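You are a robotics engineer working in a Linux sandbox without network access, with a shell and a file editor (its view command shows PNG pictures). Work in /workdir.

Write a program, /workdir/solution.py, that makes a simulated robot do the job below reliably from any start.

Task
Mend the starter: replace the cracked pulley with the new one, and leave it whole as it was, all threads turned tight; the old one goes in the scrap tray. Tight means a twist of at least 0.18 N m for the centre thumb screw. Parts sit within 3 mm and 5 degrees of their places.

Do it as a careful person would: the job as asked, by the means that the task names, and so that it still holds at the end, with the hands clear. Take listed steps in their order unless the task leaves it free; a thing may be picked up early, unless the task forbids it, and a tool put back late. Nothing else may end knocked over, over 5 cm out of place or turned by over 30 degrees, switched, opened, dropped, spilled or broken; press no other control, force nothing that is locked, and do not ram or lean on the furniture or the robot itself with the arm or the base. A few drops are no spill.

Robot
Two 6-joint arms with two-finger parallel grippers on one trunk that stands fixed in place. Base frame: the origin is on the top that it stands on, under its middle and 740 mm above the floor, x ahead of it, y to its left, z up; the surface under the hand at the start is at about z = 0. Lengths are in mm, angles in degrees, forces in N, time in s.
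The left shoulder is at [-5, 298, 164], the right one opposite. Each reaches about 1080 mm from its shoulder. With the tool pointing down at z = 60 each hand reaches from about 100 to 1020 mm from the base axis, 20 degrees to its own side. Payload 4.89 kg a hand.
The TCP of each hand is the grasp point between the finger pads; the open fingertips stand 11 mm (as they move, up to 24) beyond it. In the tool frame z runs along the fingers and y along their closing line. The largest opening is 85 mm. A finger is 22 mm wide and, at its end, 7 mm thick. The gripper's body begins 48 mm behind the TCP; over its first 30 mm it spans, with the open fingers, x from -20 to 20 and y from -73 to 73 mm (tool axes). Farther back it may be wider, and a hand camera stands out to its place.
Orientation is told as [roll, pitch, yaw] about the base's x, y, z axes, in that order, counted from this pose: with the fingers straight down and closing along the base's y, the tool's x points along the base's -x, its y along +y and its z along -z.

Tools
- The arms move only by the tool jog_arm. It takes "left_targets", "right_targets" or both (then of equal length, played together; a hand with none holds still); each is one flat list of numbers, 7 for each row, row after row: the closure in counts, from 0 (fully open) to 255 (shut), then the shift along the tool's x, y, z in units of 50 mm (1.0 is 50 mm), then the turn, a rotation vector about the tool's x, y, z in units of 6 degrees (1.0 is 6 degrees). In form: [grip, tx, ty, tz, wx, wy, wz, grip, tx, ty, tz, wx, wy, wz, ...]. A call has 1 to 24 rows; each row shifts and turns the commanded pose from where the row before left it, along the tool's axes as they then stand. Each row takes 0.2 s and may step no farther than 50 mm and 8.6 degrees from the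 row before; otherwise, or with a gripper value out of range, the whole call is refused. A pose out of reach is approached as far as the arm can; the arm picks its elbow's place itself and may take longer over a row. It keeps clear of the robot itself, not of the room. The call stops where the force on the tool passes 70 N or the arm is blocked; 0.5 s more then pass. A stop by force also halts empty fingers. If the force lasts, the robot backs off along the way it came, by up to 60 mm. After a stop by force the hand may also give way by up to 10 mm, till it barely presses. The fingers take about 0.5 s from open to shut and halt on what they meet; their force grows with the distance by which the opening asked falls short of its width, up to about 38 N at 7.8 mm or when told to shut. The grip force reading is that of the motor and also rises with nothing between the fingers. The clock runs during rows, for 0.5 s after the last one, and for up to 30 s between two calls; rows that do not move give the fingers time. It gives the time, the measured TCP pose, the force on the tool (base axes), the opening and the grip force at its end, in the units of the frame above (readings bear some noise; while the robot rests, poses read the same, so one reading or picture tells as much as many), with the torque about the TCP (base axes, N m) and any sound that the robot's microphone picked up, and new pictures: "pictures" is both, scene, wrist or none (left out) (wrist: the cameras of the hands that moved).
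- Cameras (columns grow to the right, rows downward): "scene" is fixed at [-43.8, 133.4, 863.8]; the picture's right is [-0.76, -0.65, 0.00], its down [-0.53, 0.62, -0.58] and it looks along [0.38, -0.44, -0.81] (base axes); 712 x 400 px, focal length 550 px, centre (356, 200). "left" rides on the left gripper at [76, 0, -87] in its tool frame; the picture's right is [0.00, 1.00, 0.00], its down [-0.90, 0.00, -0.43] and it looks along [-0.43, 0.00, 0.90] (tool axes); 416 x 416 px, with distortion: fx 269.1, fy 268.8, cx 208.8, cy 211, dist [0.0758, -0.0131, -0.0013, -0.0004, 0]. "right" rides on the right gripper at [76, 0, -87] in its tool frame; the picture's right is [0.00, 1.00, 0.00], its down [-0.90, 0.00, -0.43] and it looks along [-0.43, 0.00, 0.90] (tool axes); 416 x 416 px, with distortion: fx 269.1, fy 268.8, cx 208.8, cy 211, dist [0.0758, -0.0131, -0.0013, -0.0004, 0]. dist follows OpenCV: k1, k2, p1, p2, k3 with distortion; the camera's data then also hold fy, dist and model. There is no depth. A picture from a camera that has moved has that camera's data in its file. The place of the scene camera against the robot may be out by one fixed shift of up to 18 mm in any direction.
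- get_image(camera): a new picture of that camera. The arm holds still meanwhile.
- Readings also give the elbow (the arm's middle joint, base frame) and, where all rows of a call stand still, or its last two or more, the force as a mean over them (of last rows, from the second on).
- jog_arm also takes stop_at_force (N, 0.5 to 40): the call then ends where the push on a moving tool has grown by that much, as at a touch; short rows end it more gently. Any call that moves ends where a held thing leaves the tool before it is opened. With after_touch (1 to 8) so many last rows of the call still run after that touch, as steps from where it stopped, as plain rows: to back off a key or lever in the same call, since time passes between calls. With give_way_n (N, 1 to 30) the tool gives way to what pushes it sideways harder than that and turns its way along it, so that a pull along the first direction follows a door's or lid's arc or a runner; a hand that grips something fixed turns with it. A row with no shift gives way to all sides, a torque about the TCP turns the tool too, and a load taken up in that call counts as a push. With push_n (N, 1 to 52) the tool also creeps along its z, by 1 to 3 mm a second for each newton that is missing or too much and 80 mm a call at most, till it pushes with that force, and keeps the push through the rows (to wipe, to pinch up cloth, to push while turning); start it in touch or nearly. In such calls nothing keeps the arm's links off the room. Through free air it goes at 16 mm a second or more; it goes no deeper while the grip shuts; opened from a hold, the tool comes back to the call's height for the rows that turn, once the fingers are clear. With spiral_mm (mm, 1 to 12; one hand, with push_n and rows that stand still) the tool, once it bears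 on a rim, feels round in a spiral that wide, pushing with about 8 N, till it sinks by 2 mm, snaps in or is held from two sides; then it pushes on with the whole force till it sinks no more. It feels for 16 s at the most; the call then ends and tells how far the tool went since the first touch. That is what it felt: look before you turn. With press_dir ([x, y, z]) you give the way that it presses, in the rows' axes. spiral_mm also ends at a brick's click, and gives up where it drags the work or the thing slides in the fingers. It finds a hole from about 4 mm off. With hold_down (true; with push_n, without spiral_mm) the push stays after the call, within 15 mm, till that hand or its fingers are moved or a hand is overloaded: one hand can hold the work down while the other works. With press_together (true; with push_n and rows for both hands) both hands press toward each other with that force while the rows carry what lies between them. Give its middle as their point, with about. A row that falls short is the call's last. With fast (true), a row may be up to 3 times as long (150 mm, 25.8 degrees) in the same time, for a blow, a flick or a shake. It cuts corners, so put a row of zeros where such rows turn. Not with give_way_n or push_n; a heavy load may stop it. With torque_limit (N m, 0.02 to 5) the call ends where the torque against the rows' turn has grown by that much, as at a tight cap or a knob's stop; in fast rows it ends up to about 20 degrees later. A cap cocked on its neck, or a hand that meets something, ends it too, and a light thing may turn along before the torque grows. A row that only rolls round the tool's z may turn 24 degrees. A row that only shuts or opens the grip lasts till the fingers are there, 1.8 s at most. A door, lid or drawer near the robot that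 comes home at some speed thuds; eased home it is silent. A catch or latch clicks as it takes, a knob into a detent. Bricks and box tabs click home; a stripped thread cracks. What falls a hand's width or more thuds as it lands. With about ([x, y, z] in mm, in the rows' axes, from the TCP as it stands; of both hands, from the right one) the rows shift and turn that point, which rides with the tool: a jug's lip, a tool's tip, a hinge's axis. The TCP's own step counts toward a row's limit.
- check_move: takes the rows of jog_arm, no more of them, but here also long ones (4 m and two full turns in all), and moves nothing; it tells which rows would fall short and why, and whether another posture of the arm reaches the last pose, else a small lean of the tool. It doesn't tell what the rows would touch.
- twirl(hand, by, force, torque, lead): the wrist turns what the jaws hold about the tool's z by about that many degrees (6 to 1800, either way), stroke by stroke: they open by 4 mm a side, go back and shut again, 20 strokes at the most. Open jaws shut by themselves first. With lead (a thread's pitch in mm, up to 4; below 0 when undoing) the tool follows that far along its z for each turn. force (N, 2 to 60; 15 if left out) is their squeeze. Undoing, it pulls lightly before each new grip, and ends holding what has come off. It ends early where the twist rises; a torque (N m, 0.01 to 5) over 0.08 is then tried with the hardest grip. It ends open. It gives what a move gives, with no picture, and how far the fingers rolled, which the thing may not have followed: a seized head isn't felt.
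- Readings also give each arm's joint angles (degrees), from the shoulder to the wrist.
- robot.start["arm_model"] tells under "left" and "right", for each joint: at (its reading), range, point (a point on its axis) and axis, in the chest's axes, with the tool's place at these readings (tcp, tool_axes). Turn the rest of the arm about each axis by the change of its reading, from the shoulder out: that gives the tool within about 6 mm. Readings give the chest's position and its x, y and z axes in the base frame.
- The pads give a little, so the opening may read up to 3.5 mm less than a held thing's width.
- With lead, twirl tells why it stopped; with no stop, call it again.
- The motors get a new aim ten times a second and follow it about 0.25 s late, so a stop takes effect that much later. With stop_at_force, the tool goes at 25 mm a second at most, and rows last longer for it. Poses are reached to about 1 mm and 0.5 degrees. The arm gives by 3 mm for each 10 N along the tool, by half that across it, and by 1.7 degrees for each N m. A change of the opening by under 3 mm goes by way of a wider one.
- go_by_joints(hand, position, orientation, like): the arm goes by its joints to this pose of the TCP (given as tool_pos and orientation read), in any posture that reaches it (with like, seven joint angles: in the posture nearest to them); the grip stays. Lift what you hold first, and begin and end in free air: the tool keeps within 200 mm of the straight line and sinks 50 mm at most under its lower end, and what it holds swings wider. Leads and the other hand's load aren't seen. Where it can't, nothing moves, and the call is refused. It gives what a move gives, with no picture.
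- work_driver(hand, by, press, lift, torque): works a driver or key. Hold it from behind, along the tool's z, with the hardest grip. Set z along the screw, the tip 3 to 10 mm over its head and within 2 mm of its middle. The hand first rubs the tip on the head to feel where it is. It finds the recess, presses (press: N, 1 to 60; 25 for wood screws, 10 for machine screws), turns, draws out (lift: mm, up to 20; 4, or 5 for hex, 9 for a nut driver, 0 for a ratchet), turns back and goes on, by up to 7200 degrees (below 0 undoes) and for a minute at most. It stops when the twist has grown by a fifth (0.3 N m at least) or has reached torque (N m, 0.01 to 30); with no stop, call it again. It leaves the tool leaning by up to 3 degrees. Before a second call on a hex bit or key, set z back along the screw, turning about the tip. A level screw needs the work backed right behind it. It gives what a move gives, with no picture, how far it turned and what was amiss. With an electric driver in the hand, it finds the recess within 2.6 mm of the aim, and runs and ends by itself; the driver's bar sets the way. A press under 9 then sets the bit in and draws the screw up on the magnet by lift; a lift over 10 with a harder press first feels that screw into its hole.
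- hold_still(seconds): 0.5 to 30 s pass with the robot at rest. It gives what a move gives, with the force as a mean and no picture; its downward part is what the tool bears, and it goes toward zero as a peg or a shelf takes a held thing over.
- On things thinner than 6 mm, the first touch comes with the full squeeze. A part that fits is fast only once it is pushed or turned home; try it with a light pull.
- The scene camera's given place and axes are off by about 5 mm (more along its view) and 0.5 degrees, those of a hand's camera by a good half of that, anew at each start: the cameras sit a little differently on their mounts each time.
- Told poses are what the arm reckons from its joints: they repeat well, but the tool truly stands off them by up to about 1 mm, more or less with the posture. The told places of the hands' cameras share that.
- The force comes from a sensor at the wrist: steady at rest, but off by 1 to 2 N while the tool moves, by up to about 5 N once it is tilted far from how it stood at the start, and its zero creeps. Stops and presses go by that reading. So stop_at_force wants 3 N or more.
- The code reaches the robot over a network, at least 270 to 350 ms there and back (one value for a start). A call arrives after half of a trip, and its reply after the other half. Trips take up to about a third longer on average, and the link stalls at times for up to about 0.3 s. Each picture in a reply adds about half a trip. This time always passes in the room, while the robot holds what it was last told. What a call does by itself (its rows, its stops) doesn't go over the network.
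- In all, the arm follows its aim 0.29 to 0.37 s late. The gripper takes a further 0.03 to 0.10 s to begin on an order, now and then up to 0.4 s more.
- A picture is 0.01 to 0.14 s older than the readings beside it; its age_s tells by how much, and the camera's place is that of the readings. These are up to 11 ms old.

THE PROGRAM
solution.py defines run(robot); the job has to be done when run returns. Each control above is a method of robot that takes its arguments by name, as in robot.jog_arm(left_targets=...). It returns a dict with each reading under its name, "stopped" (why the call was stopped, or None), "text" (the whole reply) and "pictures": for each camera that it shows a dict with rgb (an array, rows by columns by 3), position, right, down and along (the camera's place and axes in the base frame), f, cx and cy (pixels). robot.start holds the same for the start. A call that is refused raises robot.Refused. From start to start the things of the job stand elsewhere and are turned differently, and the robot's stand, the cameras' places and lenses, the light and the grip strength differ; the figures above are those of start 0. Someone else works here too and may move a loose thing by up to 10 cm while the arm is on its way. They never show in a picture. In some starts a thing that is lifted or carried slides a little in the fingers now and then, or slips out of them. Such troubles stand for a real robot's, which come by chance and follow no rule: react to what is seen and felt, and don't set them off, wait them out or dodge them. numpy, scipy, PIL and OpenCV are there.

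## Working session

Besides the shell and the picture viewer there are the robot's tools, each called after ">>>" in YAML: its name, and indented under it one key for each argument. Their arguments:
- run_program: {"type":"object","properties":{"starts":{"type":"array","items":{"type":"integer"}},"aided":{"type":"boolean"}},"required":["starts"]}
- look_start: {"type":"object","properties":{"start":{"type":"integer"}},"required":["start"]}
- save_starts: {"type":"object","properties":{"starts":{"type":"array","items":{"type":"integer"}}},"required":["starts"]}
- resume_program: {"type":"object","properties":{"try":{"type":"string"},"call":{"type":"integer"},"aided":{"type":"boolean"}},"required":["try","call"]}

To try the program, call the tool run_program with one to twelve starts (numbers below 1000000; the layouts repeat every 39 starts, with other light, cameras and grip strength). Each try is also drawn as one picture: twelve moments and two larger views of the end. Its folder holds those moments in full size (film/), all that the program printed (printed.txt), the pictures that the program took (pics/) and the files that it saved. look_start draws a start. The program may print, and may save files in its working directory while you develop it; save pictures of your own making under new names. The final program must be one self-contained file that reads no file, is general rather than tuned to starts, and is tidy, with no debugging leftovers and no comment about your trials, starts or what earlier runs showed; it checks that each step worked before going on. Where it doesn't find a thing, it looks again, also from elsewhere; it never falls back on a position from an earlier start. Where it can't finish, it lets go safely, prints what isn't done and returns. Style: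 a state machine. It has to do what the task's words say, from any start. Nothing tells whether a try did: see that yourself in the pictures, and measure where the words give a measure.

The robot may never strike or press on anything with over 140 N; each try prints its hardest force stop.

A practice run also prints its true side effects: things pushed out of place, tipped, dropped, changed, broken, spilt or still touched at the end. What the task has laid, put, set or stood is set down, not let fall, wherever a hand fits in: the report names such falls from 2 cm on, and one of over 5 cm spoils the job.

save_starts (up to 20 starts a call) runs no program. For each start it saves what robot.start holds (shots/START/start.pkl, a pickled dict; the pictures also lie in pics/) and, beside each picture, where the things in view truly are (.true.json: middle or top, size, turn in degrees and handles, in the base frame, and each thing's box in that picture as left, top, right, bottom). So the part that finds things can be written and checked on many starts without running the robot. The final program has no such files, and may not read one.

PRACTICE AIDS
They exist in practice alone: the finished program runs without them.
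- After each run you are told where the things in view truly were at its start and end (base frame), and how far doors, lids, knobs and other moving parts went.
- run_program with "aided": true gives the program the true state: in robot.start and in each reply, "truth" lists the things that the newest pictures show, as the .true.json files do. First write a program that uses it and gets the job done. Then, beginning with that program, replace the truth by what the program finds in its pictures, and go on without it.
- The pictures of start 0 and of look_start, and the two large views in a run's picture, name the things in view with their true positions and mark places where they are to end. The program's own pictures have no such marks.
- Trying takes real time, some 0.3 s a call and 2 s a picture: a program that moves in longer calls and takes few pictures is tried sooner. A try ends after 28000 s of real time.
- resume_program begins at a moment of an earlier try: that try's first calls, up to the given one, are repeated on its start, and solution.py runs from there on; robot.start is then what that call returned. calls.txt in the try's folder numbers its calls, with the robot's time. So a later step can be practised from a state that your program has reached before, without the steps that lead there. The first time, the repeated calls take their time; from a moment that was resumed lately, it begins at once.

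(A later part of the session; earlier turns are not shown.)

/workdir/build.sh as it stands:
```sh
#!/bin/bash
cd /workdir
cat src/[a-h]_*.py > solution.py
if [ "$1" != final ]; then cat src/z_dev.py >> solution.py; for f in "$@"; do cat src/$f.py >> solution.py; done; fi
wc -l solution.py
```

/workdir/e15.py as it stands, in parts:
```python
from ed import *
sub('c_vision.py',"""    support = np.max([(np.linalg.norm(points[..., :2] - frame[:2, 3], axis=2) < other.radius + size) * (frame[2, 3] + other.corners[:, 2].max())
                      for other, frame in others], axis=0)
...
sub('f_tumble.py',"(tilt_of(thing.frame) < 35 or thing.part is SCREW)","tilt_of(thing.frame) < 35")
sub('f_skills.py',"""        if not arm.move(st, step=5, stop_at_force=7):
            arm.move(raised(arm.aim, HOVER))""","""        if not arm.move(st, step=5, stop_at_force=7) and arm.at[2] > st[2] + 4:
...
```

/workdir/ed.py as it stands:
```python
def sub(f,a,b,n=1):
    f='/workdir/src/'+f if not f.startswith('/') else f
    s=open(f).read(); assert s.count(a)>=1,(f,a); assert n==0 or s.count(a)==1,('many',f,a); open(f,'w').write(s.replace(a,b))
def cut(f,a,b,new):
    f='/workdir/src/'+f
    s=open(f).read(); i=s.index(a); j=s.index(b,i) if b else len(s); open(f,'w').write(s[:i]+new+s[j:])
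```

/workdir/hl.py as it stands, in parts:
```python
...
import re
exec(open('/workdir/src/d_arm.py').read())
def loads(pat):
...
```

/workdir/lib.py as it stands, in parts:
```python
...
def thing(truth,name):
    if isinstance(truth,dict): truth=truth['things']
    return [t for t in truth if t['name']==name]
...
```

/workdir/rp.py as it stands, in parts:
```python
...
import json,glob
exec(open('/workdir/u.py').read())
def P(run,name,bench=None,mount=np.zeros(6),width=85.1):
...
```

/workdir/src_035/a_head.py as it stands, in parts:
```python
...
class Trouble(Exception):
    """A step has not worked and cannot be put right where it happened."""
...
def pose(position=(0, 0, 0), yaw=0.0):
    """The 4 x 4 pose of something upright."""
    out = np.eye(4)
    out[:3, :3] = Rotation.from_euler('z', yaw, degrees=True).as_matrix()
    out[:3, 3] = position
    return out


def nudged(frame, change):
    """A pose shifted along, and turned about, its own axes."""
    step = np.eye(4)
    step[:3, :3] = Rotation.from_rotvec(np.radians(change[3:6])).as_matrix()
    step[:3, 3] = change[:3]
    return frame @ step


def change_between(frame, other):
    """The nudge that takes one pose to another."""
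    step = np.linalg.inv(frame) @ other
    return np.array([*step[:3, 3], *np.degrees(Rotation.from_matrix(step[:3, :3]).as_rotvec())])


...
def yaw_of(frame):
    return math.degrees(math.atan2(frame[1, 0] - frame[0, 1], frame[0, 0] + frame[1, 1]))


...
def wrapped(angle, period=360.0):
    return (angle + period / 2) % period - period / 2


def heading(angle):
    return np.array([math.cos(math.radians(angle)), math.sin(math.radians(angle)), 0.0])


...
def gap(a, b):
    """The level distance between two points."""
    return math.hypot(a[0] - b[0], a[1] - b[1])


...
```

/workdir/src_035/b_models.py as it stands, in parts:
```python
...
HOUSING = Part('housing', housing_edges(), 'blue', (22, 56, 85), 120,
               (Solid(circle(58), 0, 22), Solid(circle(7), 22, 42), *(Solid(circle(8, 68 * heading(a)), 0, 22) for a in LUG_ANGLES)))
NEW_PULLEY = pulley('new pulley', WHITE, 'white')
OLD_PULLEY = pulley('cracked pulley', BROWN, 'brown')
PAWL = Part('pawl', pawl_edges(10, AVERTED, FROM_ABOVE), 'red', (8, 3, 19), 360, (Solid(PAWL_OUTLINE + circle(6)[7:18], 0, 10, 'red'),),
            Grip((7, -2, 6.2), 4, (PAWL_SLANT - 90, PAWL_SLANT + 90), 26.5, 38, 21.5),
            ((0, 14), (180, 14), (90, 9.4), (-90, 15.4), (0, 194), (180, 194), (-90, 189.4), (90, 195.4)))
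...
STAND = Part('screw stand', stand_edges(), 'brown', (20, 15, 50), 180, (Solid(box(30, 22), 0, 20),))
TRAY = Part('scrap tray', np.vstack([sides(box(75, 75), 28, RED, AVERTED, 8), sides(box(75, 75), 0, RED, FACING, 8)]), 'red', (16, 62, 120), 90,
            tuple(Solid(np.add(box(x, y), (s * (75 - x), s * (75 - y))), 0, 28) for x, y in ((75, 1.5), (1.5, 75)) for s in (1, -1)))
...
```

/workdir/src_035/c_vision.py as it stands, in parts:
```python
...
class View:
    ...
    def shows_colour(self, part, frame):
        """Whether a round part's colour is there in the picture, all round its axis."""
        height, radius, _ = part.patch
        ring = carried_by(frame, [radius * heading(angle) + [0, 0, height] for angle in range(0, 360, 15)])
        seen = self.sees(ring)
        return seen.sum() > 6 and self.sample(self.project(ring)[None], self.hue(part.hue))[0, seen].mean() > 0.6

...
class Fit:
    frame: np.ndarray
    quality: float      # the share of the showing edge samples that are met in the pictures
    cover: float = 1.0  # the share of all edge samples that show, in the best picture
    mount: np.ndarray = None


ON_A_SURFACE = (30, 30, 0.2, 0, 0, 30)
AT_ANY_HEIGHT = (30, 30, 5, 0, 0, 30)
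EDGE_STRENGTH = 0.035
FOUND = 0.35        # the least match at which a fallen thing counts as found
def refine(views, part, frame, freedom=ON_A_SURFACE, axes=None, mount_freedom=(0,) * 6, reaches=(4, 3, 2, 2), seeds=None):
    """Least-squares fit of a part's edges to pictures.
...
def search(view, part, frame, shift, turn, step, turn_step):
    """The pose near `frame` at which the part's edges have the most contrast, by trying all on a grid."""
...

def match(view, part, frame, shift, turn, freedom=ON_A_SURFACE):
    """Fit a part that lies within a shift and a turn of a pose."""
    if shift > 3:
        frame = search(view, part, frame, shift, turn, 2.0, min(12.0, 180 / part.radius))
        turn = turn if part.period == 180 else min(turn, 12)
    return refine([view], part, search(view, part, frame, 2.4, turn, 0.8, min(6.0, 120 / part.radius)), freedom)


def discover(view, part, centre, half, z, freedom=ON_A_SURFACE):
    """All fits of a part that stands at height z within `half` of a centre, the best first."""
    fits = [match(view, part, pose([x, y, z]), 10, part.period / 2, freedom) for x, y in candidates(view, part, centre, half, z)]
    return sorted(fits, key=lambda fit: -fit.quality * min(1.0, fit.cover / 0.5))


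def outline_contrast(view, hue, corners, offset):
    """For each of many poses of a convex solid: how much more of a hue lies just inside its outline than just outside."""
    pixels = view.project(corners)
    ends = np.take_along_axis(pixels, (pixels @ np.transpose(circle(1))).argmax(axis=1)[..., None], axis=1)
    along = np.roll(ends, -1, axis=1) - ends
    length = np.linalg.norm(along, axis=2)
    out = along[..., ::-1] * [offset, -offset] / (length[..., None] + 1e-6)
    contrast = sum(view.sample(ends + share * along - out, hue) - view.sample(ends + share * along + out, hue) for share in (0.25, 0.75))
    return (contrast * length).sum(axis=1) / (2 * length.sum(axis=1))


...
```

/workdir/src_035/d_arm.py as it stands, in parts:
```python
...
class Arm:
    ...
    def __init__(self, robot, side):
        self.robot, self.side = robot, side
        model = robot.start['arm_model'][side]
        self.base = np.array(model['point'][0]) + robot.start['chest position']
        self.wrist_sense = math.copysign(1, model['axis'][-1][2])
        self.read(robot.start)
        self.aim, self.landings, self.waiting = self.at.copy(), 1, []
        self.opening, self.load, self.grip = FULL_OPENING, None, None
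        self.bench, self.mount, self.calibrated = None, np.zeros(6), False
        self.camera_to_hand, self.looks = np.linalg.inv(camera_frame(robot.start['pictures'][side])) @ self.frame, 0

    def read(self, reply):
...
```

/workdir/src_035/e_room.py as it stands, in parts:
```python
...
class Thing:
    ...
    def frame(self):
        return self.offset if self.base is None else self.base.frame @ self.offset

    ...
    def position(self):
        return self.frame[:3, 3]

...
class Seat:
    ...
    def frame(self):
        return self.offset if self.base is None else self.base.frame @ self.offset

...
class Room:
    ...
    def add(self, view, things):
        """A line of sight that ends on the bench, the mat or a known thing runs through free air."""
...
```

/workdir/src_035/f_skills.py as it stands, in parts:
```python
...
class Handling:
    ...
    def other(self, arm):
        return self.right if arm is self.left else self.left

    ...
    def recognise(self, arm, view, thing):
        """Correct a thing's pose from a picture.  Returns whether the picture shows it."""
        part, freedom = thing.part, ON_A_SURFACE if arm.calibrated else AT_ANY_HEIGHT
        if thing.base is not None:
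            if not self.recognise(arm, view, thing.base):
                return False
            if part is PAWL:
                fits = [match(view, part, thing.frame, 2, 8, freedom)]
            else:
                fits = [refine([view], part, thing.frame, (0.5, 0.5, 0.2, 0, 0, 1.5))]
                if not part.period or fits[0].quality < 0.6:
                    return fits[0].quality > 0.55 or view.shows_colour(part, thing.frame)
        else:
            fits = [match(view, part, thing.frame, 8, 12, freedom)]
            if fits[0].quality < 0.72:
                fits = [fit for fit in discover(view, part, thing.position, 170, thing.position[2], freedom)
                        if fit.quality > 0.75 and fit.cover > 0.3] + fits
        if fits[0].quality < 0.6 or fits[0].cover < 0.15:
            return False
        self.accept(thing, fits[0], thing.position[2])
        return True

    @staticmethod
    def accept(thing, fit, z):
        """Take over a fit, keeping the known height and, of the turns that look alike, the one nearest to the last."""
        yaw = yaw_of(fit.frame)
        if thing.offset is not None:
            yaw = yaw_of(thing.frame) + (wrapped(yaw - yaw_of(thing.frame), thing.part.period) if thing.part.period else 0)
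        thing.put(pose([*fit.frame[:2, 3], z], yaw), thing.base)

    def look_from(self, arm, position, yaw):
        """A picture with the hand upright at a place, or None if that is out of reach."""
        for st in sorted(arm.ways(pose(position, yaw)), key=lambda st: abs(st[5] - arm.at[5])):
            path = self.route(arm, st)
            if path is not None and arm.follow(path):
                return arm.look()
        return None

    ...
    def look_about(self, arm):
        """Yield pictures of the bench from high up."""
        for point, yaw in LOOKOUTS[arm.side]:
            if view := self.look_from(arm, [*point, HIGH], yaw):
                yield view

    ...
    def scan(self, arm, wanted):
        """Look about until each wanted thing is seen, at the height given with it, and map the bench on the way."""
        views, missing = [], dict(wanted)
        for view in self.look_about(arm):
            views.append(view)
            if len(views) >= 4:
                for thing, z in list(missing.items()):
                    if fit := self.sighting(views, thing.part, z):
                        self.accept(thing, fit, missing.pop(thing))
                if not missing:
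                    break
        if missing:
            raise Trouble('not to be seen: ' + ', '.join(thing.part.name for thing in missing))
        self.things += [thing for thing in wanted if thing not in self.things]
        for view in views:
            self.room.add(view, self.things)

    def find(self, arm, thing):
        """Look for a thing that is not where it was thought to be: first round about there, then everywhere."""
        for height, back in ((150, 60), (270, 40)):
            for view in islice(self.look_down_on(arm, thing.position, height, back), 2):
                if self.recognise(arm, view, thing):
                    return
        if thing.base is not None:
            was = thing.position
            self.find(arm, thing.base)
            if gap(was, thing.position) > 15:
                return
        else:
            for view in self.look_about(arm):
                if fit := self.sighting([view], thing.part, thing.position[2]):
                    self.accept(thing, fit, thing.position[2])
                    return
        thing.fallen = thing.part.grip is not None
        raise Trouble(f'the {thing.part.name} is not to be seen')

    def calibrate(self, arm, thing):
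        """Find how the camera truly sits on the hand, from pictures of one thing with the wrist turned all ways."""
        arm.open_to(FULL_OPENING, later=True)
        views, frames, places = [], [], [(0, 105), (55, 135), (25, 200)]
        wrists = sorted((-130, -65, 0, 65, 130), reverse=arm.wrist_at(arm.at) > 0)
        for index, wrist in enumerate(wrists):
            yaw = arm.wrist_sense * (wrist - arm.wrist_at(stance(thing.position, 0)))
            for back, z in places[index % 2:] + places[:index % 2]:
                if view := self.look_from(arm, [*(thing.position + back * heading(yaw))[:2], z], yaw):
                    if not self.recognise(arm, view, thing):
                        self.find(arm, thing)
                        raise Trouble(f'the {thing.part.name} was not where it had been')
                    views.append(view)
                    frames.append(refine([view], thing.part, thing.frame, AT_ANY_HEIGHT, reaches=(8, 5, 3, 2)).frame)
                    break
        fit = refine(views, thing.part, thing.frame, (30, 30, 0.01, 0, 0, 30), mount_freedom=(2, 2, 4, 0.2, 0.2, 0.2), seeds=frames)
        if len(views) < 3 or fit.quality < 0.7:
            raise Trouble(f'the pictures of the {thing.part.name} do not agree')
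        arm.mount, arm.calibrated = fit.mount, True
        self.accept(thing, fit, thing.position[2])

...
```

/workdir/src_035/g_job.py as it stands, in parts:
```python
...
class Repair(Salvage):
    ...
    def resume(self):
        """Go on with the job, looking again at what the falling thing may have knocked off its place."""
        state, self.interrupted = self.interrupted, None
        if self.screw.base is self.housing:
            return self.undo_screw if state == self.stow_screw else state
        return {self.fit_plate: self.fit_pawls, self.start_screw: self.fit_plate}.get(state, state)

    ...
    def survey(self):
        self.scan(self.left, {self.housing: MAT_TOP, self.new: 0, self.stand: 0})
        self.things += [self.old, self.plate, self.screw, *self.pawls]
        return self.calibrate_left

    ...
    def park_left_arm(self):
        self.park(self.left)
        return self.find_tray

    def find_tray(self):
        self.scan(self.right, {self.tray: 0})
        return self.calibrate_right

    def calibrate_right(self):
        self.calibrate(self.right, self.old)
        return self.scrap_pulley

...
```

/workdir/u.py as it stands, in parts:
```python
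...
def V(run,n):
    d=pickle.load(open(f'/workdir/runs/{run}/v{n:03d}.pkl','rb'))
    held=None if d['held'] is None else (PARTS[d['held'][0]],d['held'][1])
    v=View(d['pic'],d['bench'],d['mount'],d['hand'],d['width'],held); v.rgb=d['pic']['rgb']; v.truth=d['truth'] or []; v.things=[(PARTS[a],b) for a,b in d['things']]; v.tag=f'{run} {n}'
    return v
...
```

```bash
cd /workdir && cat > /tmp/e.py <<'E'
exec(open('/workdir/ed.py').read())
cut('c_vision.py','def match(view','def discover(','''def match(view, part, frame, shift, turn, freedom=ON_A_SURFACE):
    """Fit a part that lies within a shift and a turn of a pose.  If its height is free, it is also sought nearer and farther."""
    sight = (view.camera[:3, 3] - frame[:3, 3]) / (view.camera[2, 3] - frame[2, 3])
    fits = []
    for nearer in (0, 6, -6, 12, -12) if freedom == AT_ANY_HEIGHT else (0,):
        guess, fine_turn = pose(nearer * sight) @ frame, turn
        if shift > 3:
            guess = search(view, part, guess, shift, turn, 2.0, min(12.0, 180 / part.radius))
            fine_turn = turn if part.period == 180 else min(turn, 12)
        fits.append(refine([view], part, search(view, part, guess, 2.4, fine_turn, 0.8, min(6.0, 120 / part.radius)), freedom))
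        if fits[-1].quality > 0.85:
            break
    return max(fits, key=lambda fit: fit.quality)


''')
sub('c_vision.py','''def outline_contrast(''','''def rediscover(view, part, frame, freedom):
    """The fit of a free-standing part at the pose where it was last seen, or else round about there."""
    fit = match(view, part, frame, 8, 12, freedom)
    if fit.quality > 0.72:
        return fit
    return next((other for other in discover(view, part, frame[:3, 3], 170, frame[2, 3], freedom) if other.quality > 0.75 and other.cover > 0.3), fit)


def outline_contrast(''')
sub('c_vision.py','''    mount: np.ndarray = None
''','''    mount: np.ndarray = None

    @property
    def convincing(self):
        return self.quality > 0.6 and self.cover > 0.15
''')
cut('f_skills.py','        if thing.base is not None:\n            if not self.recognise(arm, view, thing.base)','    @staticmethod\n    def accept','''        if thing.base is None:
            fit = rediscover(view, part, thing.frame, freedom)
        elif not self.recognise(arm, view, thing.base):
            return False
        elif part is PAWL:
            fit = match(view, part, thing.frame, 2, 8, freedom)
        else:
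            fit = refine([view], part, thing.frame, (0.5, 0.5, 0.2, 0, 0, 1.5))
            if not part.period or fit.quality < 0.6:
                return fit.quality > 0.55 or view.shows_colour(part, thing.frame)
        if fit.convincing:
            self.accept(thing, fit, thing.position[2])
        return fit.convincing

''')
cut('f_skills.py',"                if view := self.look_from(arm, [*(thing.position + back * heading(yaw))[:2], z], yaw):","        arm.mount, arm.calibrated = fit.mount, True",'''                view = self.look_from(arm, [*(thing.position + back * heading(yaw))[:2], z], yaw)
                if view and (fit := rediscover(view, thing.part, thing.frame, AT_ANY_HEIGHT)).convincing:
                    self.accept(thing, fit, thing.position[2])
                    views.append(view)
                    frames.append(pose(fit.frame[:3, 3], yaw_of(thing.frame)))
                    break
        fit = refine(views, thing.part, thing.frame, (30, 30, 0.01, 0, 0, 30), mount_freedom=(2, 2, 4, 0.2, 0.2, 0.2), seeds=frames)
        if len(views) < 3 or fit.quality < 0.7:
            self.find(arm, thing)
            raise Trouble(f'the pictures of the {thing.part.name} do not agree')
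''')
E
python3 /tmp/e.py && diff -r src_035 src; cat > cal_t.py <<'E'
"""offline calibration with made-up camera offsets"""
import sys,re,os
SRC=sys.argv[1]
exec(open('/workdir/u.py').read().replace('/workdir/src/','/workdir/'+SRC+'/'))
if 'rediscover' not in globals():
    def rediscover(view, part, frame, freedom):
        fit = match(view, part, frame, 8, 12, freedom)
        if fit.quality > 0.72: return fit
        return next((o for o in discover(view, part, frame[:3, 3], 170, frame[2, 3], freedom) if o.quality > 0.75 and o.cover > 0.3), fit)
def sighting(views, part, z):
    fits = [fit for view in views for fit in discover(view, part, (250, -250), 520, z, AT_ANY_HEIGHT) if fit.quality > 0.75 and fit.cover > 0.22]
    return max(fits, default=None, key=lambda fit: sum(o.quality ** 4 * o.cover for o in fits if gap(o.frame[:3, 3], fit.frame[:3, 3]) < 15))
rng=np.random.default_rng(int(sys.argv[2]))
for run in sys.argv[3:]:
    run=os.path.basename(run); st=None; looks={}
    for l in open(f'runs/{run}/log.txt'):
        w=l.split()
        if len(w)>2 and w[1]=='STATE': st=w[2]; looks[st]=[]
        if len(w)>2 and w[1]=='look': looks[st].append(int(w[2]))
    for scan,cal,nxt,wanted,part in (('survey','calibrate_left','undo_screw',[(HOUSING,3),(NEW_PULLEY,0),(STAND,0)],HOUSING),('find_tray','calibrate_right','scrap_pulley',[(TRAY,0)],OLD_PULLEY)):
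        if not looks.get(nxt): continue
        after=V(run,looks[nxt][0]); m=change_between(after.told,after.camera); known={}
        for p,f in after.things: known[p.name]=f
        err=np.array([*rng.normal(0,2.5,2),rng.choice([-13,-9,9,13]),*rng.normal(0,.25,3)])
        def W(n):
            v=V(run,n); v.camera=nudged(v.camera if False else nudged(v.told,m),err); return v
        t=time.process_time(); views=[W(n) for n in looks[scan]]; out=[]; fr=known[part.name]
        for p,z in wanted:
            f=sighting(views,p,z); out.append('MISSING' if f is None else '%.0f'%gap(f.frame[:3,3],known[p.name][:3,3]))
            if f is not None and p is part: fr=pose([*f.frame[:2,3],z],yaw_of(f.frame))
        t1=time.process_time()-t; views=[]; frames=[]; q=[]
        for n in looks[cal]:
            v=W(n); f=rediscover(v,part,fr,AT_ANY_HEIGHT); q.append(f.quality)
            if f.quality>0.6:
                fr=pose([*f.frame[:2,3],fr[2,3]],yaw_of(fr)+wrapped(yaw_of(f.frame)-yaw_of(fr),part.period)); views.append(v); frames.append(pose(f.frame[:3,3],yaw_of(fr)))
        fit=refine(views,part,fr,(30,30,0.01,0,0,30),mount_freedom=(2,2,4,0.2,0.2,0.2),seeds=frames)
        print(run,cal[10],'dz %3.0f'%err[2],out,'cpu %.0f+%.0f'%(t1,time.process_time()-t-t1),np.array(q),'q%.2f'%fit.quality,'left',(err+fit.mount),'pos %.2f'%gap(fit.frame[:3,3],known[part.name][:3,3]),flush=True)
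E
(OMP_NUM_THREADS=1 python3 cal_t.py src_035 1 runs/035_* runs/034_* > /tmp/old.txt 2>&1 &) ; OMP_NUM_THREADS=1 timeout 500 python3 cal_t.py src 1 runs/035_* runs/034_* > /tmp/new.txt 2>&1; echo OLD; cat /tmp/old.txt; echo NEW; cat /tmp/new.txt
```

```text
diff -r src_035/c_vision.py src/c_vision.py
161a162,165
>     @property
>     def convincing(self):
>         return self.quality > 0.6 and self.cover > 0.15
> 
257,261c261,272
<     """Fit a part that lies within a shift and a turn of a pose."""
<     if shift > 3:
<         frame = search(view, part, frame, shift, turn, 2.0, min(12.0, 180 / part.radius))
<         turn = turn if part.period == 180 else min(turn, 12)
<     return refine([view], part, search(view, part, frame, 2.4, turn, 0.8, min(6.0, 120 / part.radius)), freedom)
---
>     """Fit a part that lies within a shift and a turn of a pose.  If its height is free, it is also sought nearer and farther."""
>     sight = (view.camera[:3, 3] - frame[:3, 3]) / (view.camera[2, 3] - frame[2, 3])
>     fits = []
>     for nearer in (0, 6, -6, 12, -12) if freedom == AT_ANY_HEIGHT else (0,):
>         guess, fine_turn = pose(nearer * sight) @ frame, turn
>         if shift > 3:
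>             guess = search(view, part, guess, shift, turn, 2.0, min(12.0, 180 / part.radius))
>             fine_turn = turn if part.period == 180 else min(turn, 12)
>         fits.append(refine([view], part, search(view, part, guess, 2.4, fine_turn, 0.8, min(6.0, 120 / part.radius)), freedom))
>         if fits[-1].quality > 0.85:
>             break
>     return max(fits, key=lambda fit: fit.quality)
267a279,286
> 
> 
> def rediscover(view, part, frame, freedom):
>     """The fit of a free-standing part at the pose where it was last seen, or else round about there."""
>     fit = match(view, part, frame, 8, 12, freedom)
>     if fit.quality > 0.72:
>         return fit
>     return next((other for other in discover(view, part, frame[:3, 3], 170, frame[2, 3], freedom) if other.quality > 0.75 and other.cover > 0.3), fit)
diff -r src_035/f_skills.py src/f_skills.py
110,124c110,112
<         if thing.base is not None:
<             if not self.recognise(arm, view, thing.base):
<                 return False
<             if part is PAWL:
<                 fits = [match(view, part, thing.frame, 2, 8, freedom)]
<             else:
<                 fits = [refine([view], part, thing.frame, (0.5, 0.5, 0.2, 0, 0, 1.5))]
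<                 if not part.period or fits[0].quality < 0.6:
<                     return fits[0].quality > 0.55 or view.shows_colour(part, thing.frame)
<         else:
<             fits = [match(view, part, thing.frame, 8, 12, freedom)]
<             if fits[0].quality < 0.72:
<                 fits = [fit for fit in discover(view, part, thing.position, 170, thing.position[2], freedom)
<                         if fit.quality > 0.75 and fit.cover > 0.3] + fits
<         if fits[0].quality < 0.6 or fits[0].cover < 0.15:
---
>         if thing.base is None:
>             fit = rediscover(view, part, thing.frame, freedom)
>         elif not self.recognise(arm, view, thing.base):
126,127c114,122
<         self.accept(thing, fits[0], thing.position[2])
<         return True
---
>         elif part is PAWL:
>             fit = match(view, part, thing.frame, 2, 8, freedom)
>         else:
>             fit = refine([view], part, thing.frame, (0.5, 0.5, 0.2, 0, 0, 1.5))
>             if not part.period or fit.quality < 0.6:
>                 return fit.quality > 0.55 or view.shows_colour(part, thing.frame)
>         if fit.convincing:
>             self.accept(thing, fit, thing.position[2])
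>         return fit.convincing
211,214c206,208
<                 if view := self.look_from(arm, [*(thing.position + back * heading(yaw))[:2], z], yaw):
<                     if not self.recognise(arm, view, thing):
<                         self.find(arm, thing)
<                         raise Trouble(f'the {thing.part.name} was not where it had been')
---
>                 view = self.look_from(arm, [*(thing.position + back * heading(yaw))[:2], z], yaw)
>                 if view and (fit := rediscover(view, thing.part, thing.frame, AT_ANY_HEIGHT)).convincing:
>                     self.accept(thing, fit, thing.position[2])
216c210
<                     frames.append(refine([view], thing.part, thing.frame, AT_ANY_HEIGHT, reaches=(8, 5, 3, 2)).frame)
---
>                     frames.append(pose(fit.frame[:3, 3], yaw_of(thing.frame)))
219a214
>             self.find(arm, thing)
OLD
035_start126 l dz -13 ['3', '5', '13'] cpu 4+1 [0.43 0.98 0.51 0.35 0.51] q0.98 left [ 0.85  0.37  0.5  -0.23  0.32  0.16] pos 3.05
035_start126 r dz -13 ['7'] cpu 0+0 [0.73 0.78 1.   1.   1.  ] q0.77 left [-0.45 -0.1  -0.07 -0.03  0.12 -0.01] pos 2.17
035_start54 l dz  -9 ['6', '7', '5'] cpu 4+1 [0.36 1.   0.38 1.   0.37] q1.00 left [-0.78 -0.95  0.13 -0.17  0.22  0.05] pos 0.11
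035_start54 r dz  13 ['6'] cpu 1+0 [1. 1. 1. 1. 1.] q1.00 left [ 0.    0.01  0.    0.   -0.    0.  ] pos 0.00
035_start81 l dz   9 ['10', '10', '11'] cpu 4+0 [0.98 1.   1.   0.95] q0.99 left [-0.13 -0.19 -0.05 -0.07  0.05 -0.07] pos 0.04
035_start81 r dz  13 ['7'] cpu 1+0 [1. 1. 1. 1. 1.] q1.00 left [ 0.29 -0.11  0.02  0.   -0.11  0.02] pos 0.00
035_start88 l dz  -9 ['2', '3', '3'] cpu 4+0 [0.4  1.   1.   0.39] q1.00 left [ 1.24  0.08 -0.12  0.01 -0.32  0.12] pos 0.16
035_start88 r dz -13 ['9'] cpu 0+0 [1. 1. 1. 1. 1.] q1.00 left [ 0.02 -0.43 -0.07 -0.11 -0.01  0.  ] pos 0.00
034_start51 l dz  13 ['4', '3', '4'] cpu 4+0 [0.35 0.96 1.   0.36] q0.98 left [-0.95 -0.12  0.26 -0.02  0.16  0.23] pos 0.15
034_start51 r dz  13 ['3'] cpu 1+1 [0. 1. 1. 1. 1.] q1.00 left [ 0.18  0.29  0.11  0.09 -0.03 -0.04] pos 263.21
034_start57 l dz  13 ['7', '10', '8'] cpu 4+1 [0.33 0.99 0.35 0.33 0.31] q0.98 left [-2.7   3.64  1.88 -0.26  0.05  0.07] pos 5.52
034_start57 r dz  13 ['4'] cpu 1+0 [0. 0. 0. 0. 0.] q0.00 left [ 0.68 -2.46 13.   -0.28  0.05 -0.12] pos 0.00
034_start63 l dz  13 ['7', '10', '9'] cpu 4+1 [0.33 1.   0.36 1.   0.31] q1.00 left [-0.77  0.57  0.06  0.11  0.23 -0.1 ] pos 0.14
034_start63 r dz  13 ['2'] cpu 0+0 [1. 1. 1. 1. 1.] q1.00 left [-0.15 -0.15 -0.02 -0.04  0.06 -0.01] pos 0.00
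034_start87 l dz -13 ['8', '4', '6'] cpu 4+1 [0.29 0.99 0.96 0.34 0.3 ] q0.97 left [-0.48  0.59  0.37  0.09  0.15 -0.39] pos 0.35
NEW
035_start126 l dz -13 ['3', '5', '13'] cpu 15+1 [1.   0.98 0.99 1.   1.  ] q1.00 left [-0.2  -0.13 -0.03 -0.02  0.04 -0.02] pos 0.01
035_start126 r dz -13 ['7'] cpu 0+0 [0.74 0.76 1.   1.   1.  ] q0.77 left [-0.46 -0.11 -0.07 -0.04  0.12 -0.01] pos 2.17
035_start54 l dz  -9 ['6', '7', '5'] cpu 13+0 [0.99 1.   1.   1.   1.  ] q1.00 left [-0.48 -0.11 -0.02 -0.03  0.14 -0.02] pos 0.00
035_start54 r dz  13 ['6'] cpu 1+0 [1. 1. 1. 1. 1.] q1.00 left [ 0.    0.01  0.    0.   -0.    0.  ] pos 0.00
035_start81 l dz   9 ['10', '10', '11'] cpu 15+0 [0.98 1.   1.   0.95] q0.99 left [-0.13 -0.19 -0.05 -0.07  0.05 -0.07] pos 0.04
035_start81 r dz  13 ['7'] cpu 1+0 [1. 1. 1. 1. 1.] q1.00 left [ 0.29 -0.11  0.02  0.   -0.11  0.02] pos 0.00
035_start88 l dz  -9 ['2', '3', '3'] cpu 16+0 [1. 1. 1. 1.] q1.00 left [ 0.52 -0.15 -0.02 -0.03 -0.13  0.07] pos 0.03
035_start88 r dz -13 ['9'] cpu 0+0 [1. 1. 1. 1. 1.] q1.00 left [ 0.02 -0.43 -0.07 -0.11 -0.01  0.  ] pos 0.00
034_start51 l dz  13 ['4', '3', '4'] cpu 15+0 [1.   0.96 1.   1.  ] q0.99 left [ 0.14 -0.   -0.01 -0.01 -0.04  0.05] pos 0.02
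034_start51 r dz  13 ['3'] cpu 1+2 [1. 1. 1. 1. 1.] q1.00 left [ 0.12  0.04  0.02  0.02 -0.05  0.05] pos 263.16
034_start57 l dz  13 ['7', '10', '8'] cpu 12+0 [0.92 0.98 1.   1.   0.98] q0.98 left [-0.08 -0.   -0.02 -0.02  0.02 -0.01] pos 0.00
034_start57 r dz  13 ['5'] cpu 1+0 [0. 0. 0. 0. 0.] q0.00 left [ 0.68 -2.46 13.   -0.28  0.05 -0.12] pos 0.00
034_start63 l dz  13 ['7', '10', '9'] cpu 13+0 [1.   1.   1.   1.   0.99] q1.00 left [ 0.   -0.   -0.    0.    0.02 -0.01] pos 0.01
034_start63 r dz  13 ['2'] cpu 1+0 [1. 1. 1. 1. 1.] q1.00 left [-0.15 -0.15 -0.02 -0.04  0.06 -0.01] pos 0.00
034_start87 l dz -13 ['8', '4', '6'] cpu 15+0 [0.97 0.99 0.95 0.96 1.  ] q0.98 left [-0.13 -0.02 -0.01 -0.02  0.05 -0.1 ] pos 0.03
```

```bash
cd /workdir && cat > fp_t.py <<'E'
import sys,os
exec(open('/workdir/u.py').read())
for run in sys.argv[1:]:
    run=os.path.basename(run); st=None; looks={}
    for l in open(f'runs/{run}/log.txt'):
        w=l.split()
        if len(w)>2 and w[1]=='STATE': st=w[2]; looks[st]=[]
        if len(w)>2 and w[1]=='look': looks[st].append(int(w[2]))
    out=[]
    for scan,cal,wanted in (('survey','calibrate_left',[(HOUSING,3),(NEW_PULLEY,0),(STAND,0)]),('find_tray','calibrate_right',[(TRAY,0)])):
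        if not looks.get(cal): continue
        known={p.name:f for p,f in V(run,looks[cal][0]).things}
        views=[V(run,n) for n in looks[scan]]
        for p,z in wanted:
            fits=[f for v in views for f in discover(v,p,(250,-250),520,z,AT_ANY_HEIGHT) if f.cover>0.22]
            good=[f.quality for f in fits if gap(f.frame[:3,3],known[p.name][:3,3])<15]
            bad=max([f for f in fits if gap(f.frame[:3,3],known[p.name][:3,3])>=15],key=lambda f:f.quality,default=None)
            out.append('%s n%d %.2f bad %s'%(p.name[:7],sum(q>0.75 for q in good),max(good),'-' if bad is None else '%.2f'%bad.quality+('@%s'%bad.frame[:3,3].round() if bad.quality>0.6 else '')))
    print(run,' | '.join(out),flush=True)
E
(OMP_NUM_THREADS=1 timeout 280 python3 fp_t.py runs/031_* runs/032_* runs/035_* > /tmp/a.txt 2>&1 &) ; OMP_NUM_THREADS=1 timeout 280 python3 fp_t.py runs/033_* runs/034_* runs/030_* > /tmp/b.txt 2>&1; sleep 5; cat /tmp/a.txt /tmp/b.txt; grep -A40 "STATE calibrate_right" runs/035_start126/log.txt | grep -E "rec|cal|STATE|look" | cut -c1-200
```

```text
031_start39 housing n2 0.99 bad 0.35 | new pul n3 1.00 bad 0.54 | screw s n4 1.00 bad 0.72@[256. 190.  13.]
031_start42 housing n3 1.00 bad 0.37 | new pul n3 1.00 bad 0.56 | screw s n1 1.00 bad 0.79@[208. 191.  -2.]
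031_start46 housing n3 1.00 bad 0.59 | new pul n2 1.00 bad 0.63@[ 550. -490.    9.] | screw s n3 1.00 bad 0.62@[301. 193. -13.]
031_start52 housing n3 1.00 bad 0.67@[ 562. -313.   21.] | new pul n3 1.00 bad 0.51 | screw s n3 1.00 bad 0.71@[ 587. -196.   -7.]
031_start56 housing n3 1.00 bad 0.34 | new pul n2 1.00 bad 0.66@[ 426. -267.    3.] | screw s n4 1.00 bad 0.78@[256. 191. -10.]
031_start60 housing n3 1.00 bad 0.49 | new pul n2 1.00 bad 0.40 | screw s n3 1.00 bad 0.66@[304. 187.  -1.]
032_start40 housing n2 1.00 bad 0.42 | new pul n3 1.00 bad 0.64@[ 517. -194.    3.] | screw s n4 1.00 bad 0.73@[ 629. -513.   -1.] | scrap t n2 0.89 bad 0.18
032_start41 housing n3 1.00 bad 0.40 | new pul n3 1.00 bad 0.51 | screw s n4 1.00 bad 0.65@[ 411. -287.    9.]
032_start44 housing n4 1.00 bad 0.44 | new pul n2 1.00 bad 0.73@[ 523. -210.    7.] | screw s n2 1.00 bad 0.62@[ 551. -254.  -12.] | scrap t n3 0.93 bad -
032_start53 housing n2 1.00 bad 0.30 | new pul n4 1.00 bad 0.42 | screw s n2 1.00 bad 0.68@[301. 190.  -9.]
033_start45 housing n3 1.00 bad 0.37 | new pul n4 1.00 bad 0.55 | screw s n3 1.00 bad 0.85@[ 618. -317.  -13.] | scrap t n1 0.89 bad 0.85@[ 317. -578.  -11.]
033_start48 housing n2 0.90 bad 0.34 | new pul n3 1.00 bad 0.50 | screw s n4 1.00 bad 0.44
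033_start61 housing n3 1.00 bad 0.44 | new pul n2 1.00 bad 0.62@[ 388. -634.   -9.] | screw s n4 1.00 bad 0.74@[212. 189.   5.] | scrap t n2 0.93 bad -
033_start67 housing n3 1.00 bad 0.50 | new pul n2 1.00 bad 0.59 | screw s n3 1.00 bad 0.62@[300. 196. -13.] | scrap t n3 0.93 bad -
033_start80 housing n3 1.00 bad 0.30 | new pul n3 1.00 bad 0.51 | screw s n4 1.00 bad 0.76@[205. 193.   4.] | scrap t n2 0.93 bad -
033_start92 housing n3 1.00 bad 0.60@[ 730. -276.    0.] | new pul n4 1.00 bad 0.47 | screw s n4 1.00 bad 0.86@[ 602. -261.   -1.] | scrap t n2 0.89 bad 0.22
034_start51 housing n1 0.86 bad 0.23 | new pul n3 1.00 bad 0.49 | screw s n4 1.00 bad 0.77@[213. 188.  11.] | scrap t n2 0.93 bad -
034_start57 housing n3 1.00 bad 0.51 | new pul n2 1.00 bad 0.42 | screw s n3 1.00 bad 0.62@[ 522. -549.    2.] | scrap t n3 0.92 bad -
034_start63 housing n2 1.00 bad 0.42 | new pul n3 1.00 bad 0.48 | screw s n4 1.00 bad 0.62@[ 408. -291.  -11.] | scrap t n2 0.93 bad -
034_start87 housing n2 0.90 bad 0.24 | new pul n3 1.00 bad 0.55 | screw s n4 1.00 bad 0.77@[210. 190.   5.]
Traceback (most recent call last):
  File "/workdir/fp_t.py", line 5, in <module>
    for l in open(f'runs/{run}/log.txt'):
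             ~~~~^^^^^^^^^^^^^^^^^^^^^^^
FileNotFoundError: [Errno 2] No such file or directory: 'runs/030_start21/log.txt'
 649.4 STATE calibrate_right
 654.4   look 59 right [451.5 -24.6 105.    0.1   0.1 161.2]
 654.4   rec cracked pulley True 0.92/0.50 0.93/0.38 1.00/0.82 [449.4 -21.    0. ] -90.3 ERR [-0.6  4. ] z0.0 yaw -0.3 tilt 0
 658.4   look 60 right [443.2  33.2 135.8  -0.1   0.1  96.8]
 658.4   rec cracked pulley True 1.00/0.82 1.00/1.00 [452.9 -20.6   0. ] -90.2 ERR [2.9 4.4] z0.0 yaw -0.2 tilt 0
 662.5   look 61 right [452.8 -20.2 105.    0.2  -0.   32. ]
 662.5   rec cracked pulley True 1.00/1.00 1.00/0.82 [455.  -23.6   0. ] -90.2 ERR [5.  1.4] z0.0 yaw -0.2 tilt 0
 666.6   look 62 right [500.9 -53.1 135.    0.1   0.3 -33.5]
 666.6   rec cracked pulley True 1.00/0.82 1.00/1.00 [453.  -26.4   0. ] -90.1 ERR [ 3.  -1.4] z0.0 yaw -0.1 tilt 0
 670.9   look 63 right [454.1 -25.7 105.    0.1  -0.1 -98.7]
 670.9   rec cracked pulley True 1.00/1.00 1.00/0.82 [449.5 -26.3   0. ] -90.3 ERR [-0.5 -1.3] z0.0 yaw -0.3 tilt 0
 670.9   cal [1.24, -1.44, -5.18, -0.19, 0.14, -0.12] 1.00/0.82 1.00/1.00 ERR [1.6 1.4] z0.0 yaw -0.1 tilt 0
 670.9   end calibrate_right cpu 0.4
 670.9 STATE scrap_pulley
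 674.8   look 64 right [ 452.   -22.8   79.3    0.1   -0.1 -105.1]
 674.8   rec cracked pulley True 1.00/0.82 [451.8 -23.7   0. ] -90.2 ERR [1.8 1.3] z0.0 yaw -0.2 tilt 0
 687.6   look 65 right [450.5 -24.4  82.3   0.    0.1 -45.4]
 695.0 STATE scrap_pulley
```

```bash
cd /workdir && grep -n "calibrated\|sighting" src/*.py && cat > /tmp/e.py <<'E'
exec(open('/workdir/ed.py').read())
sub('d_arm.py',"self.bench, self.mount, self.calibrated = None, np.zeros(6), False","self.bench, self.mount, self.freedom = None, np.zeros(6), AT_ANY_HEIGHT     # of fits, until the camera is calibrated")
sub('f_skills.py',"part, freedom = thing.part, ON_A_SURFACE if arm.calibrated else AT_ANY_HEIGHT","part, freedom = thing.part, arm.freedom")
sub('f_skills.py',"arm.mount, arm.calibrated = fit.mount, True","arm.mount, arm.freedom = fit.mount, ON_A_SURFACE")
cut('f_skills.py','    @staticmethod\n    def sighting(','    def find(self','''    def seek(self, arm, wanted, least):
        """Take at least so many pictures from high up, and more until each wanted thing is seen clearly at the height given with it.

        Returns the pictures, and the names of the things that none of them shows.
        """
        views, sightings = [], {thing: [] for thing in wanted}
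        for view in self.look_about(arm):
            views.append(view)
            for thing, fits in sightings.items():
                fits += [fit for fit in discover(view, thing.part, (250, -250), 520, wanted[thing], arm.freedom)
                         if fit.quality > 0.75 and fit.cover > 0.22]
            if len(views) >= least and all(any(fit.quality > 0.9 for fit in fits) for fits in sightings.values()):
                break
        for thing, fits in sightings.items():
            if fits:
                self.accept(thing, best_supported(fits), wanted[thing])
        return views, [thing.part.name for thing in wanted if not sightings[thing]]

    def scan(self, arm, wanted):
        """Find some things, each at the height given with it, and map the bench on the way."""
        views, missing = self.seek(arm, wanted, 4)
        if missing:
            raise Trouble('not to be seen: ' + ', '.join(missing))
        self.things += [thing for thing in wanted if thing not in self.things]
        for view in views:
            self.room.add(view, self.things)

''')
cut('f_skills.py','''        else:
            for view in self.look_about(arm):
                if fit := self.sighting''','        thing.fallen = thing.part.grip is not None','''        elif not self.seek(arm, {thing: thing.position[2]}, 1)[1]:
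            return
''')
sub('c_vision.py','''def outline_contrast(''','''def best_supported(fits):
    """Of the fits from several pictures, the one that the others bear out best.  A clear fit outweighs several doubtful ones."""
    return max(fits, key=lambda fit: (sum(other.quality ** 12 * other.cover for other in fits
                                          if gap(other.frame[:3, 3], fit.frame[:3, 3]) < 15), fit.quality))


def outline_contrast(''')
sub('c_vision.py','''    return next((other for other in discover(view, part, frame[:3, 3], 170, frame[2, 3], freedom) if other.quality > 0.75 and other.cover > 0.3), fit)
''','''    others = discover(view, part, frame[:3, 3], 170, frame[2, 3], freedom)
    return next((other for other in others if other.quality > 0.75 and other.cover > 0.3), fit)
''')
E
python3 /tmp/e.py; sed -n '/def seek/,/def check_load/p' src/f_skills.py; cat > /tmp/t.py <<'E'
exec(open('/workdir/u.py').read())
import os
for run,scan,cal,p in (('033_start45','find_tray','calibrate_right',TRAY),('031_start42','survey','calibrate_left',STAND),('034_start51','survey','calibrate_left',HOUSING),('033_start48','survey','calibrate_left',HOUSING)):
    looks={}
    for l in open(f'runs/{run}/log.txt'):
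        w=l.split()
        if len(w)>2 and w[1]=='STATE': st=w[2]; looks[st]=[]
        if len(w)>2 and w[1]=='look': looks[st].append(int(w[2]))
    known={q.name:f for q,f in V(run,looks[cal][0]).things}; print(run,known[p.name][:3,3])
    for n in looks[scan]:
        v=V(run,n)
        print(n,[(t['centre']) for t in v.truth if p.name in t['name']],[(f.frame[:3,3].round(),round(f.quality,2),round(f.cover,2)) for f in discover(v,p,(250,-250),520,3*(p is HOUSING),AT_ANY_HEIGHT) if f.quality>0.5])
E
python3 /tmp/t.py
```

```text
src/d_arm.py:49:        self.bench, self.mount, self.calibrated = None, np.zeros(6), False
src/f_skills.py:109:        part, freedom = thing.part, ON_A_SURFACE if arm.calibrated else AT_ANY_HEIGHT
src/f_skills.py:155:    def sighting(views, part, z):
src/f_skills.py:169:                    if fit := self.sighting(views, thing.part, z):
src/f_skills.py:192:                if fit := self.sighting([view], thing.part, thing.position[2]):
src/f_skills.py:216:        arm.mount, arm.calibrated = fit.mount, True
    def seek(self, arm, wanted, least):
        """Take at least so many pictures from high up, and more until each wanted thing is seen clearly at the height given with it.

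        Returns the pictures, and the names of the things that none of them shows.
        """
        views, sightings = [], {thing: [] for thing in wanted}
        for view in self.look_about(arm):
            views.append(view)
            for thing, fits in sightings.items():
                fits += [fit for fit in discover(view, thing.part, (250, -250), 520, wanted[thing], arm.freedom)
                         if fit.quality > 0.75 and fit.cover > 0.22]
            if len(views) >= least and all(any(fit.quality > 0.9 for fit in fits) for fits in sightings.values()):
                break
        for thing, fits in sightings.items():
            if fits:
                self.accept(thing, best_supported(fits), wanted[thing])
        return views, [thing.part.name for thing in wanted if not sightings[thing]]

    def scan(self, arm, wanted):
        """Find some things, each at the height given with it, and map the bench on the way."""
        views, missing = self.seek(arm, wanted, 4)
        if missing:
            raise Trouble('not to be seen: ' + ', '.join(missing))
        self.things += [thing for thing in wanted if thing not in self.things]
        for view in views:
            self.room.add(view, self.things)

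    def find(self, arm, thing):
        """Look for a thing that is not where it was thought to be: first round about there, then everywhere."""
        for height, back in ((150, 60), (270, 40)):
            for view in islice(self.look_down_on(arm, thing.position, height, back), 2):
                if self.recognise(arm, view, thing):
                    return
        if thing.base is not None:
            was = thing.position
            self.find(arm, thing.base)
            if gap(was, thing.position) > 15:
                return
        elif not self.seek(arm, {thing: thing.position[2]}, 1)[1]:
            return
        thing.fallen = thing.part.grip is not None
        raise Trouble(f'the {thing.part.name} is not to be seen')

    def calibrate(self, arm, thing):
        """Find how the camera truly sits on the hand, from pictures of one thing with the wrist turned all ways."""
        arm.open_to(FULL_OPENING, later=True)
        views, frames, places = [], [], [(0, 105), (55, 135), (25, 200)]
        wrists = sorted((-130, -65, 0, 65, 130), reverse=arm.wrist_at(arm.at) > 0)
        for index, wrist in enumerate(wrists):
            yaw = arm.wrist_sense * (wrist - arm.wrist_at(stance(thing.position, 0)))
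            for back, z in places[index % 2:] + places[:index % 2]:
                view = self.look_from(arm, [*(thing.position + back * heading(yaw))[:2], z], yaw)
                if view and (fit := rediscover(view, thing.part, thing.frame, AT_ANY_HEIGHT)).convincing:
                    self.accept(thing, fit, thing.position[2])
                    views.append(view)
                    frames.append(pose(fit.frame[:3, 3], yaw_of(thing.frame)))
                    break
        fit = refine(views, thing.part, thing.frame, (30, 30, 0.01, 0, 0, 30), mount_freedom=(2, 2, 4, 0.2, 0.2, 0.2), seeds=frames)
        if len(views) < 3 or fit.quality < 0.7:
            self.find(arm, thing)
            raise Trouble(f'the pictures of the {thing.part.name} do not agree')
        arm.mount, arm.freedom = fit.mount, ON_A_SURFACE
        self.accept(thing, fit, thing.position[2])

    @staticmethod
    def check_load(arm, view):
033_start45 [ 307.47 -590.54    0.  ]
124 [[310.0, -590.0, 14.0]] [(array([ 317., -578.,  -11.]), 0.85, 0.49)]
125 [[310.0, -590.0, 14.0]] [(array([ 307., -591.,    6.]), 0.89, 0.5)]
126 [[310.0, -590.0, 14.0]] [(array([ 308., -593.,    4.]), 0.96, 0.18)]
127 [] []
031_start42 [ 295.32 -233.28    0.  ]
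1 [[295.0, -230.0, 10.0]] [(array([208., 191.,  -2.]), 0.79, 0.43), (array([205., 190., -15.]), 0.65, 0.44), (array([ 427., -285.,   -5.]), 0.52, 0.36)]
2 [[295.0, -230.0, 10.0]] [(array([ 511., -289.,   -6.]), 0.53, 0.56), (array([ 630., -345.,   12.]), 0.63, 0.3)]
3 [[295.0, -230.0, 10.0]] [(array([ 295., -233.,    1.]), 1.0, 1.0)]
4 [[295.0, -230.0, 10.0]] []
034_start51 [ 217.92 -421.6     3.  ]
1 [[205.0, -420.0, 24.0]] []
2 [[205.0, -420.0, 24.0]] [(array([ 216., -433.,   -5.]), 0.56, 0.4)]
3 [[205.0, -420.0, 24.0]] [(array([ 217., -422.,    3.]), 0.74, 0.68)]
4 [[205.0, -420.0, 24.0]] [(array([ 218., -422.,    3.]), 0.86, 0.44)]
033_start48 [ 213.99 -416.94    3.  ]
1 [[205.0, -420.0, 24.0]] []
2 [[205.0, -420.0, 24.0]] [(array([ 213., -427.,    2.]), 0.58, 0.42)]
3 [[205.0, -420.0, 24.0]] [(array([ 214., -417.,    8.]), 0.88, 0.69), (array([ -22., -535.,   15.]), 1.0, 0.01)]
4 [[205.0, -420.0, 24.0]] [(array([ 216., -417.,    9.]), 0.9, 0.45)]
```

```bash
cd /workdir && echo "_S['stop'] = 'undo_screw'" > src/y_stop.py && ./build.sh y_stop && python3 -c "import ast;ast.parse(open('solution.py').read())"
```

```text
1920 solution.py
```

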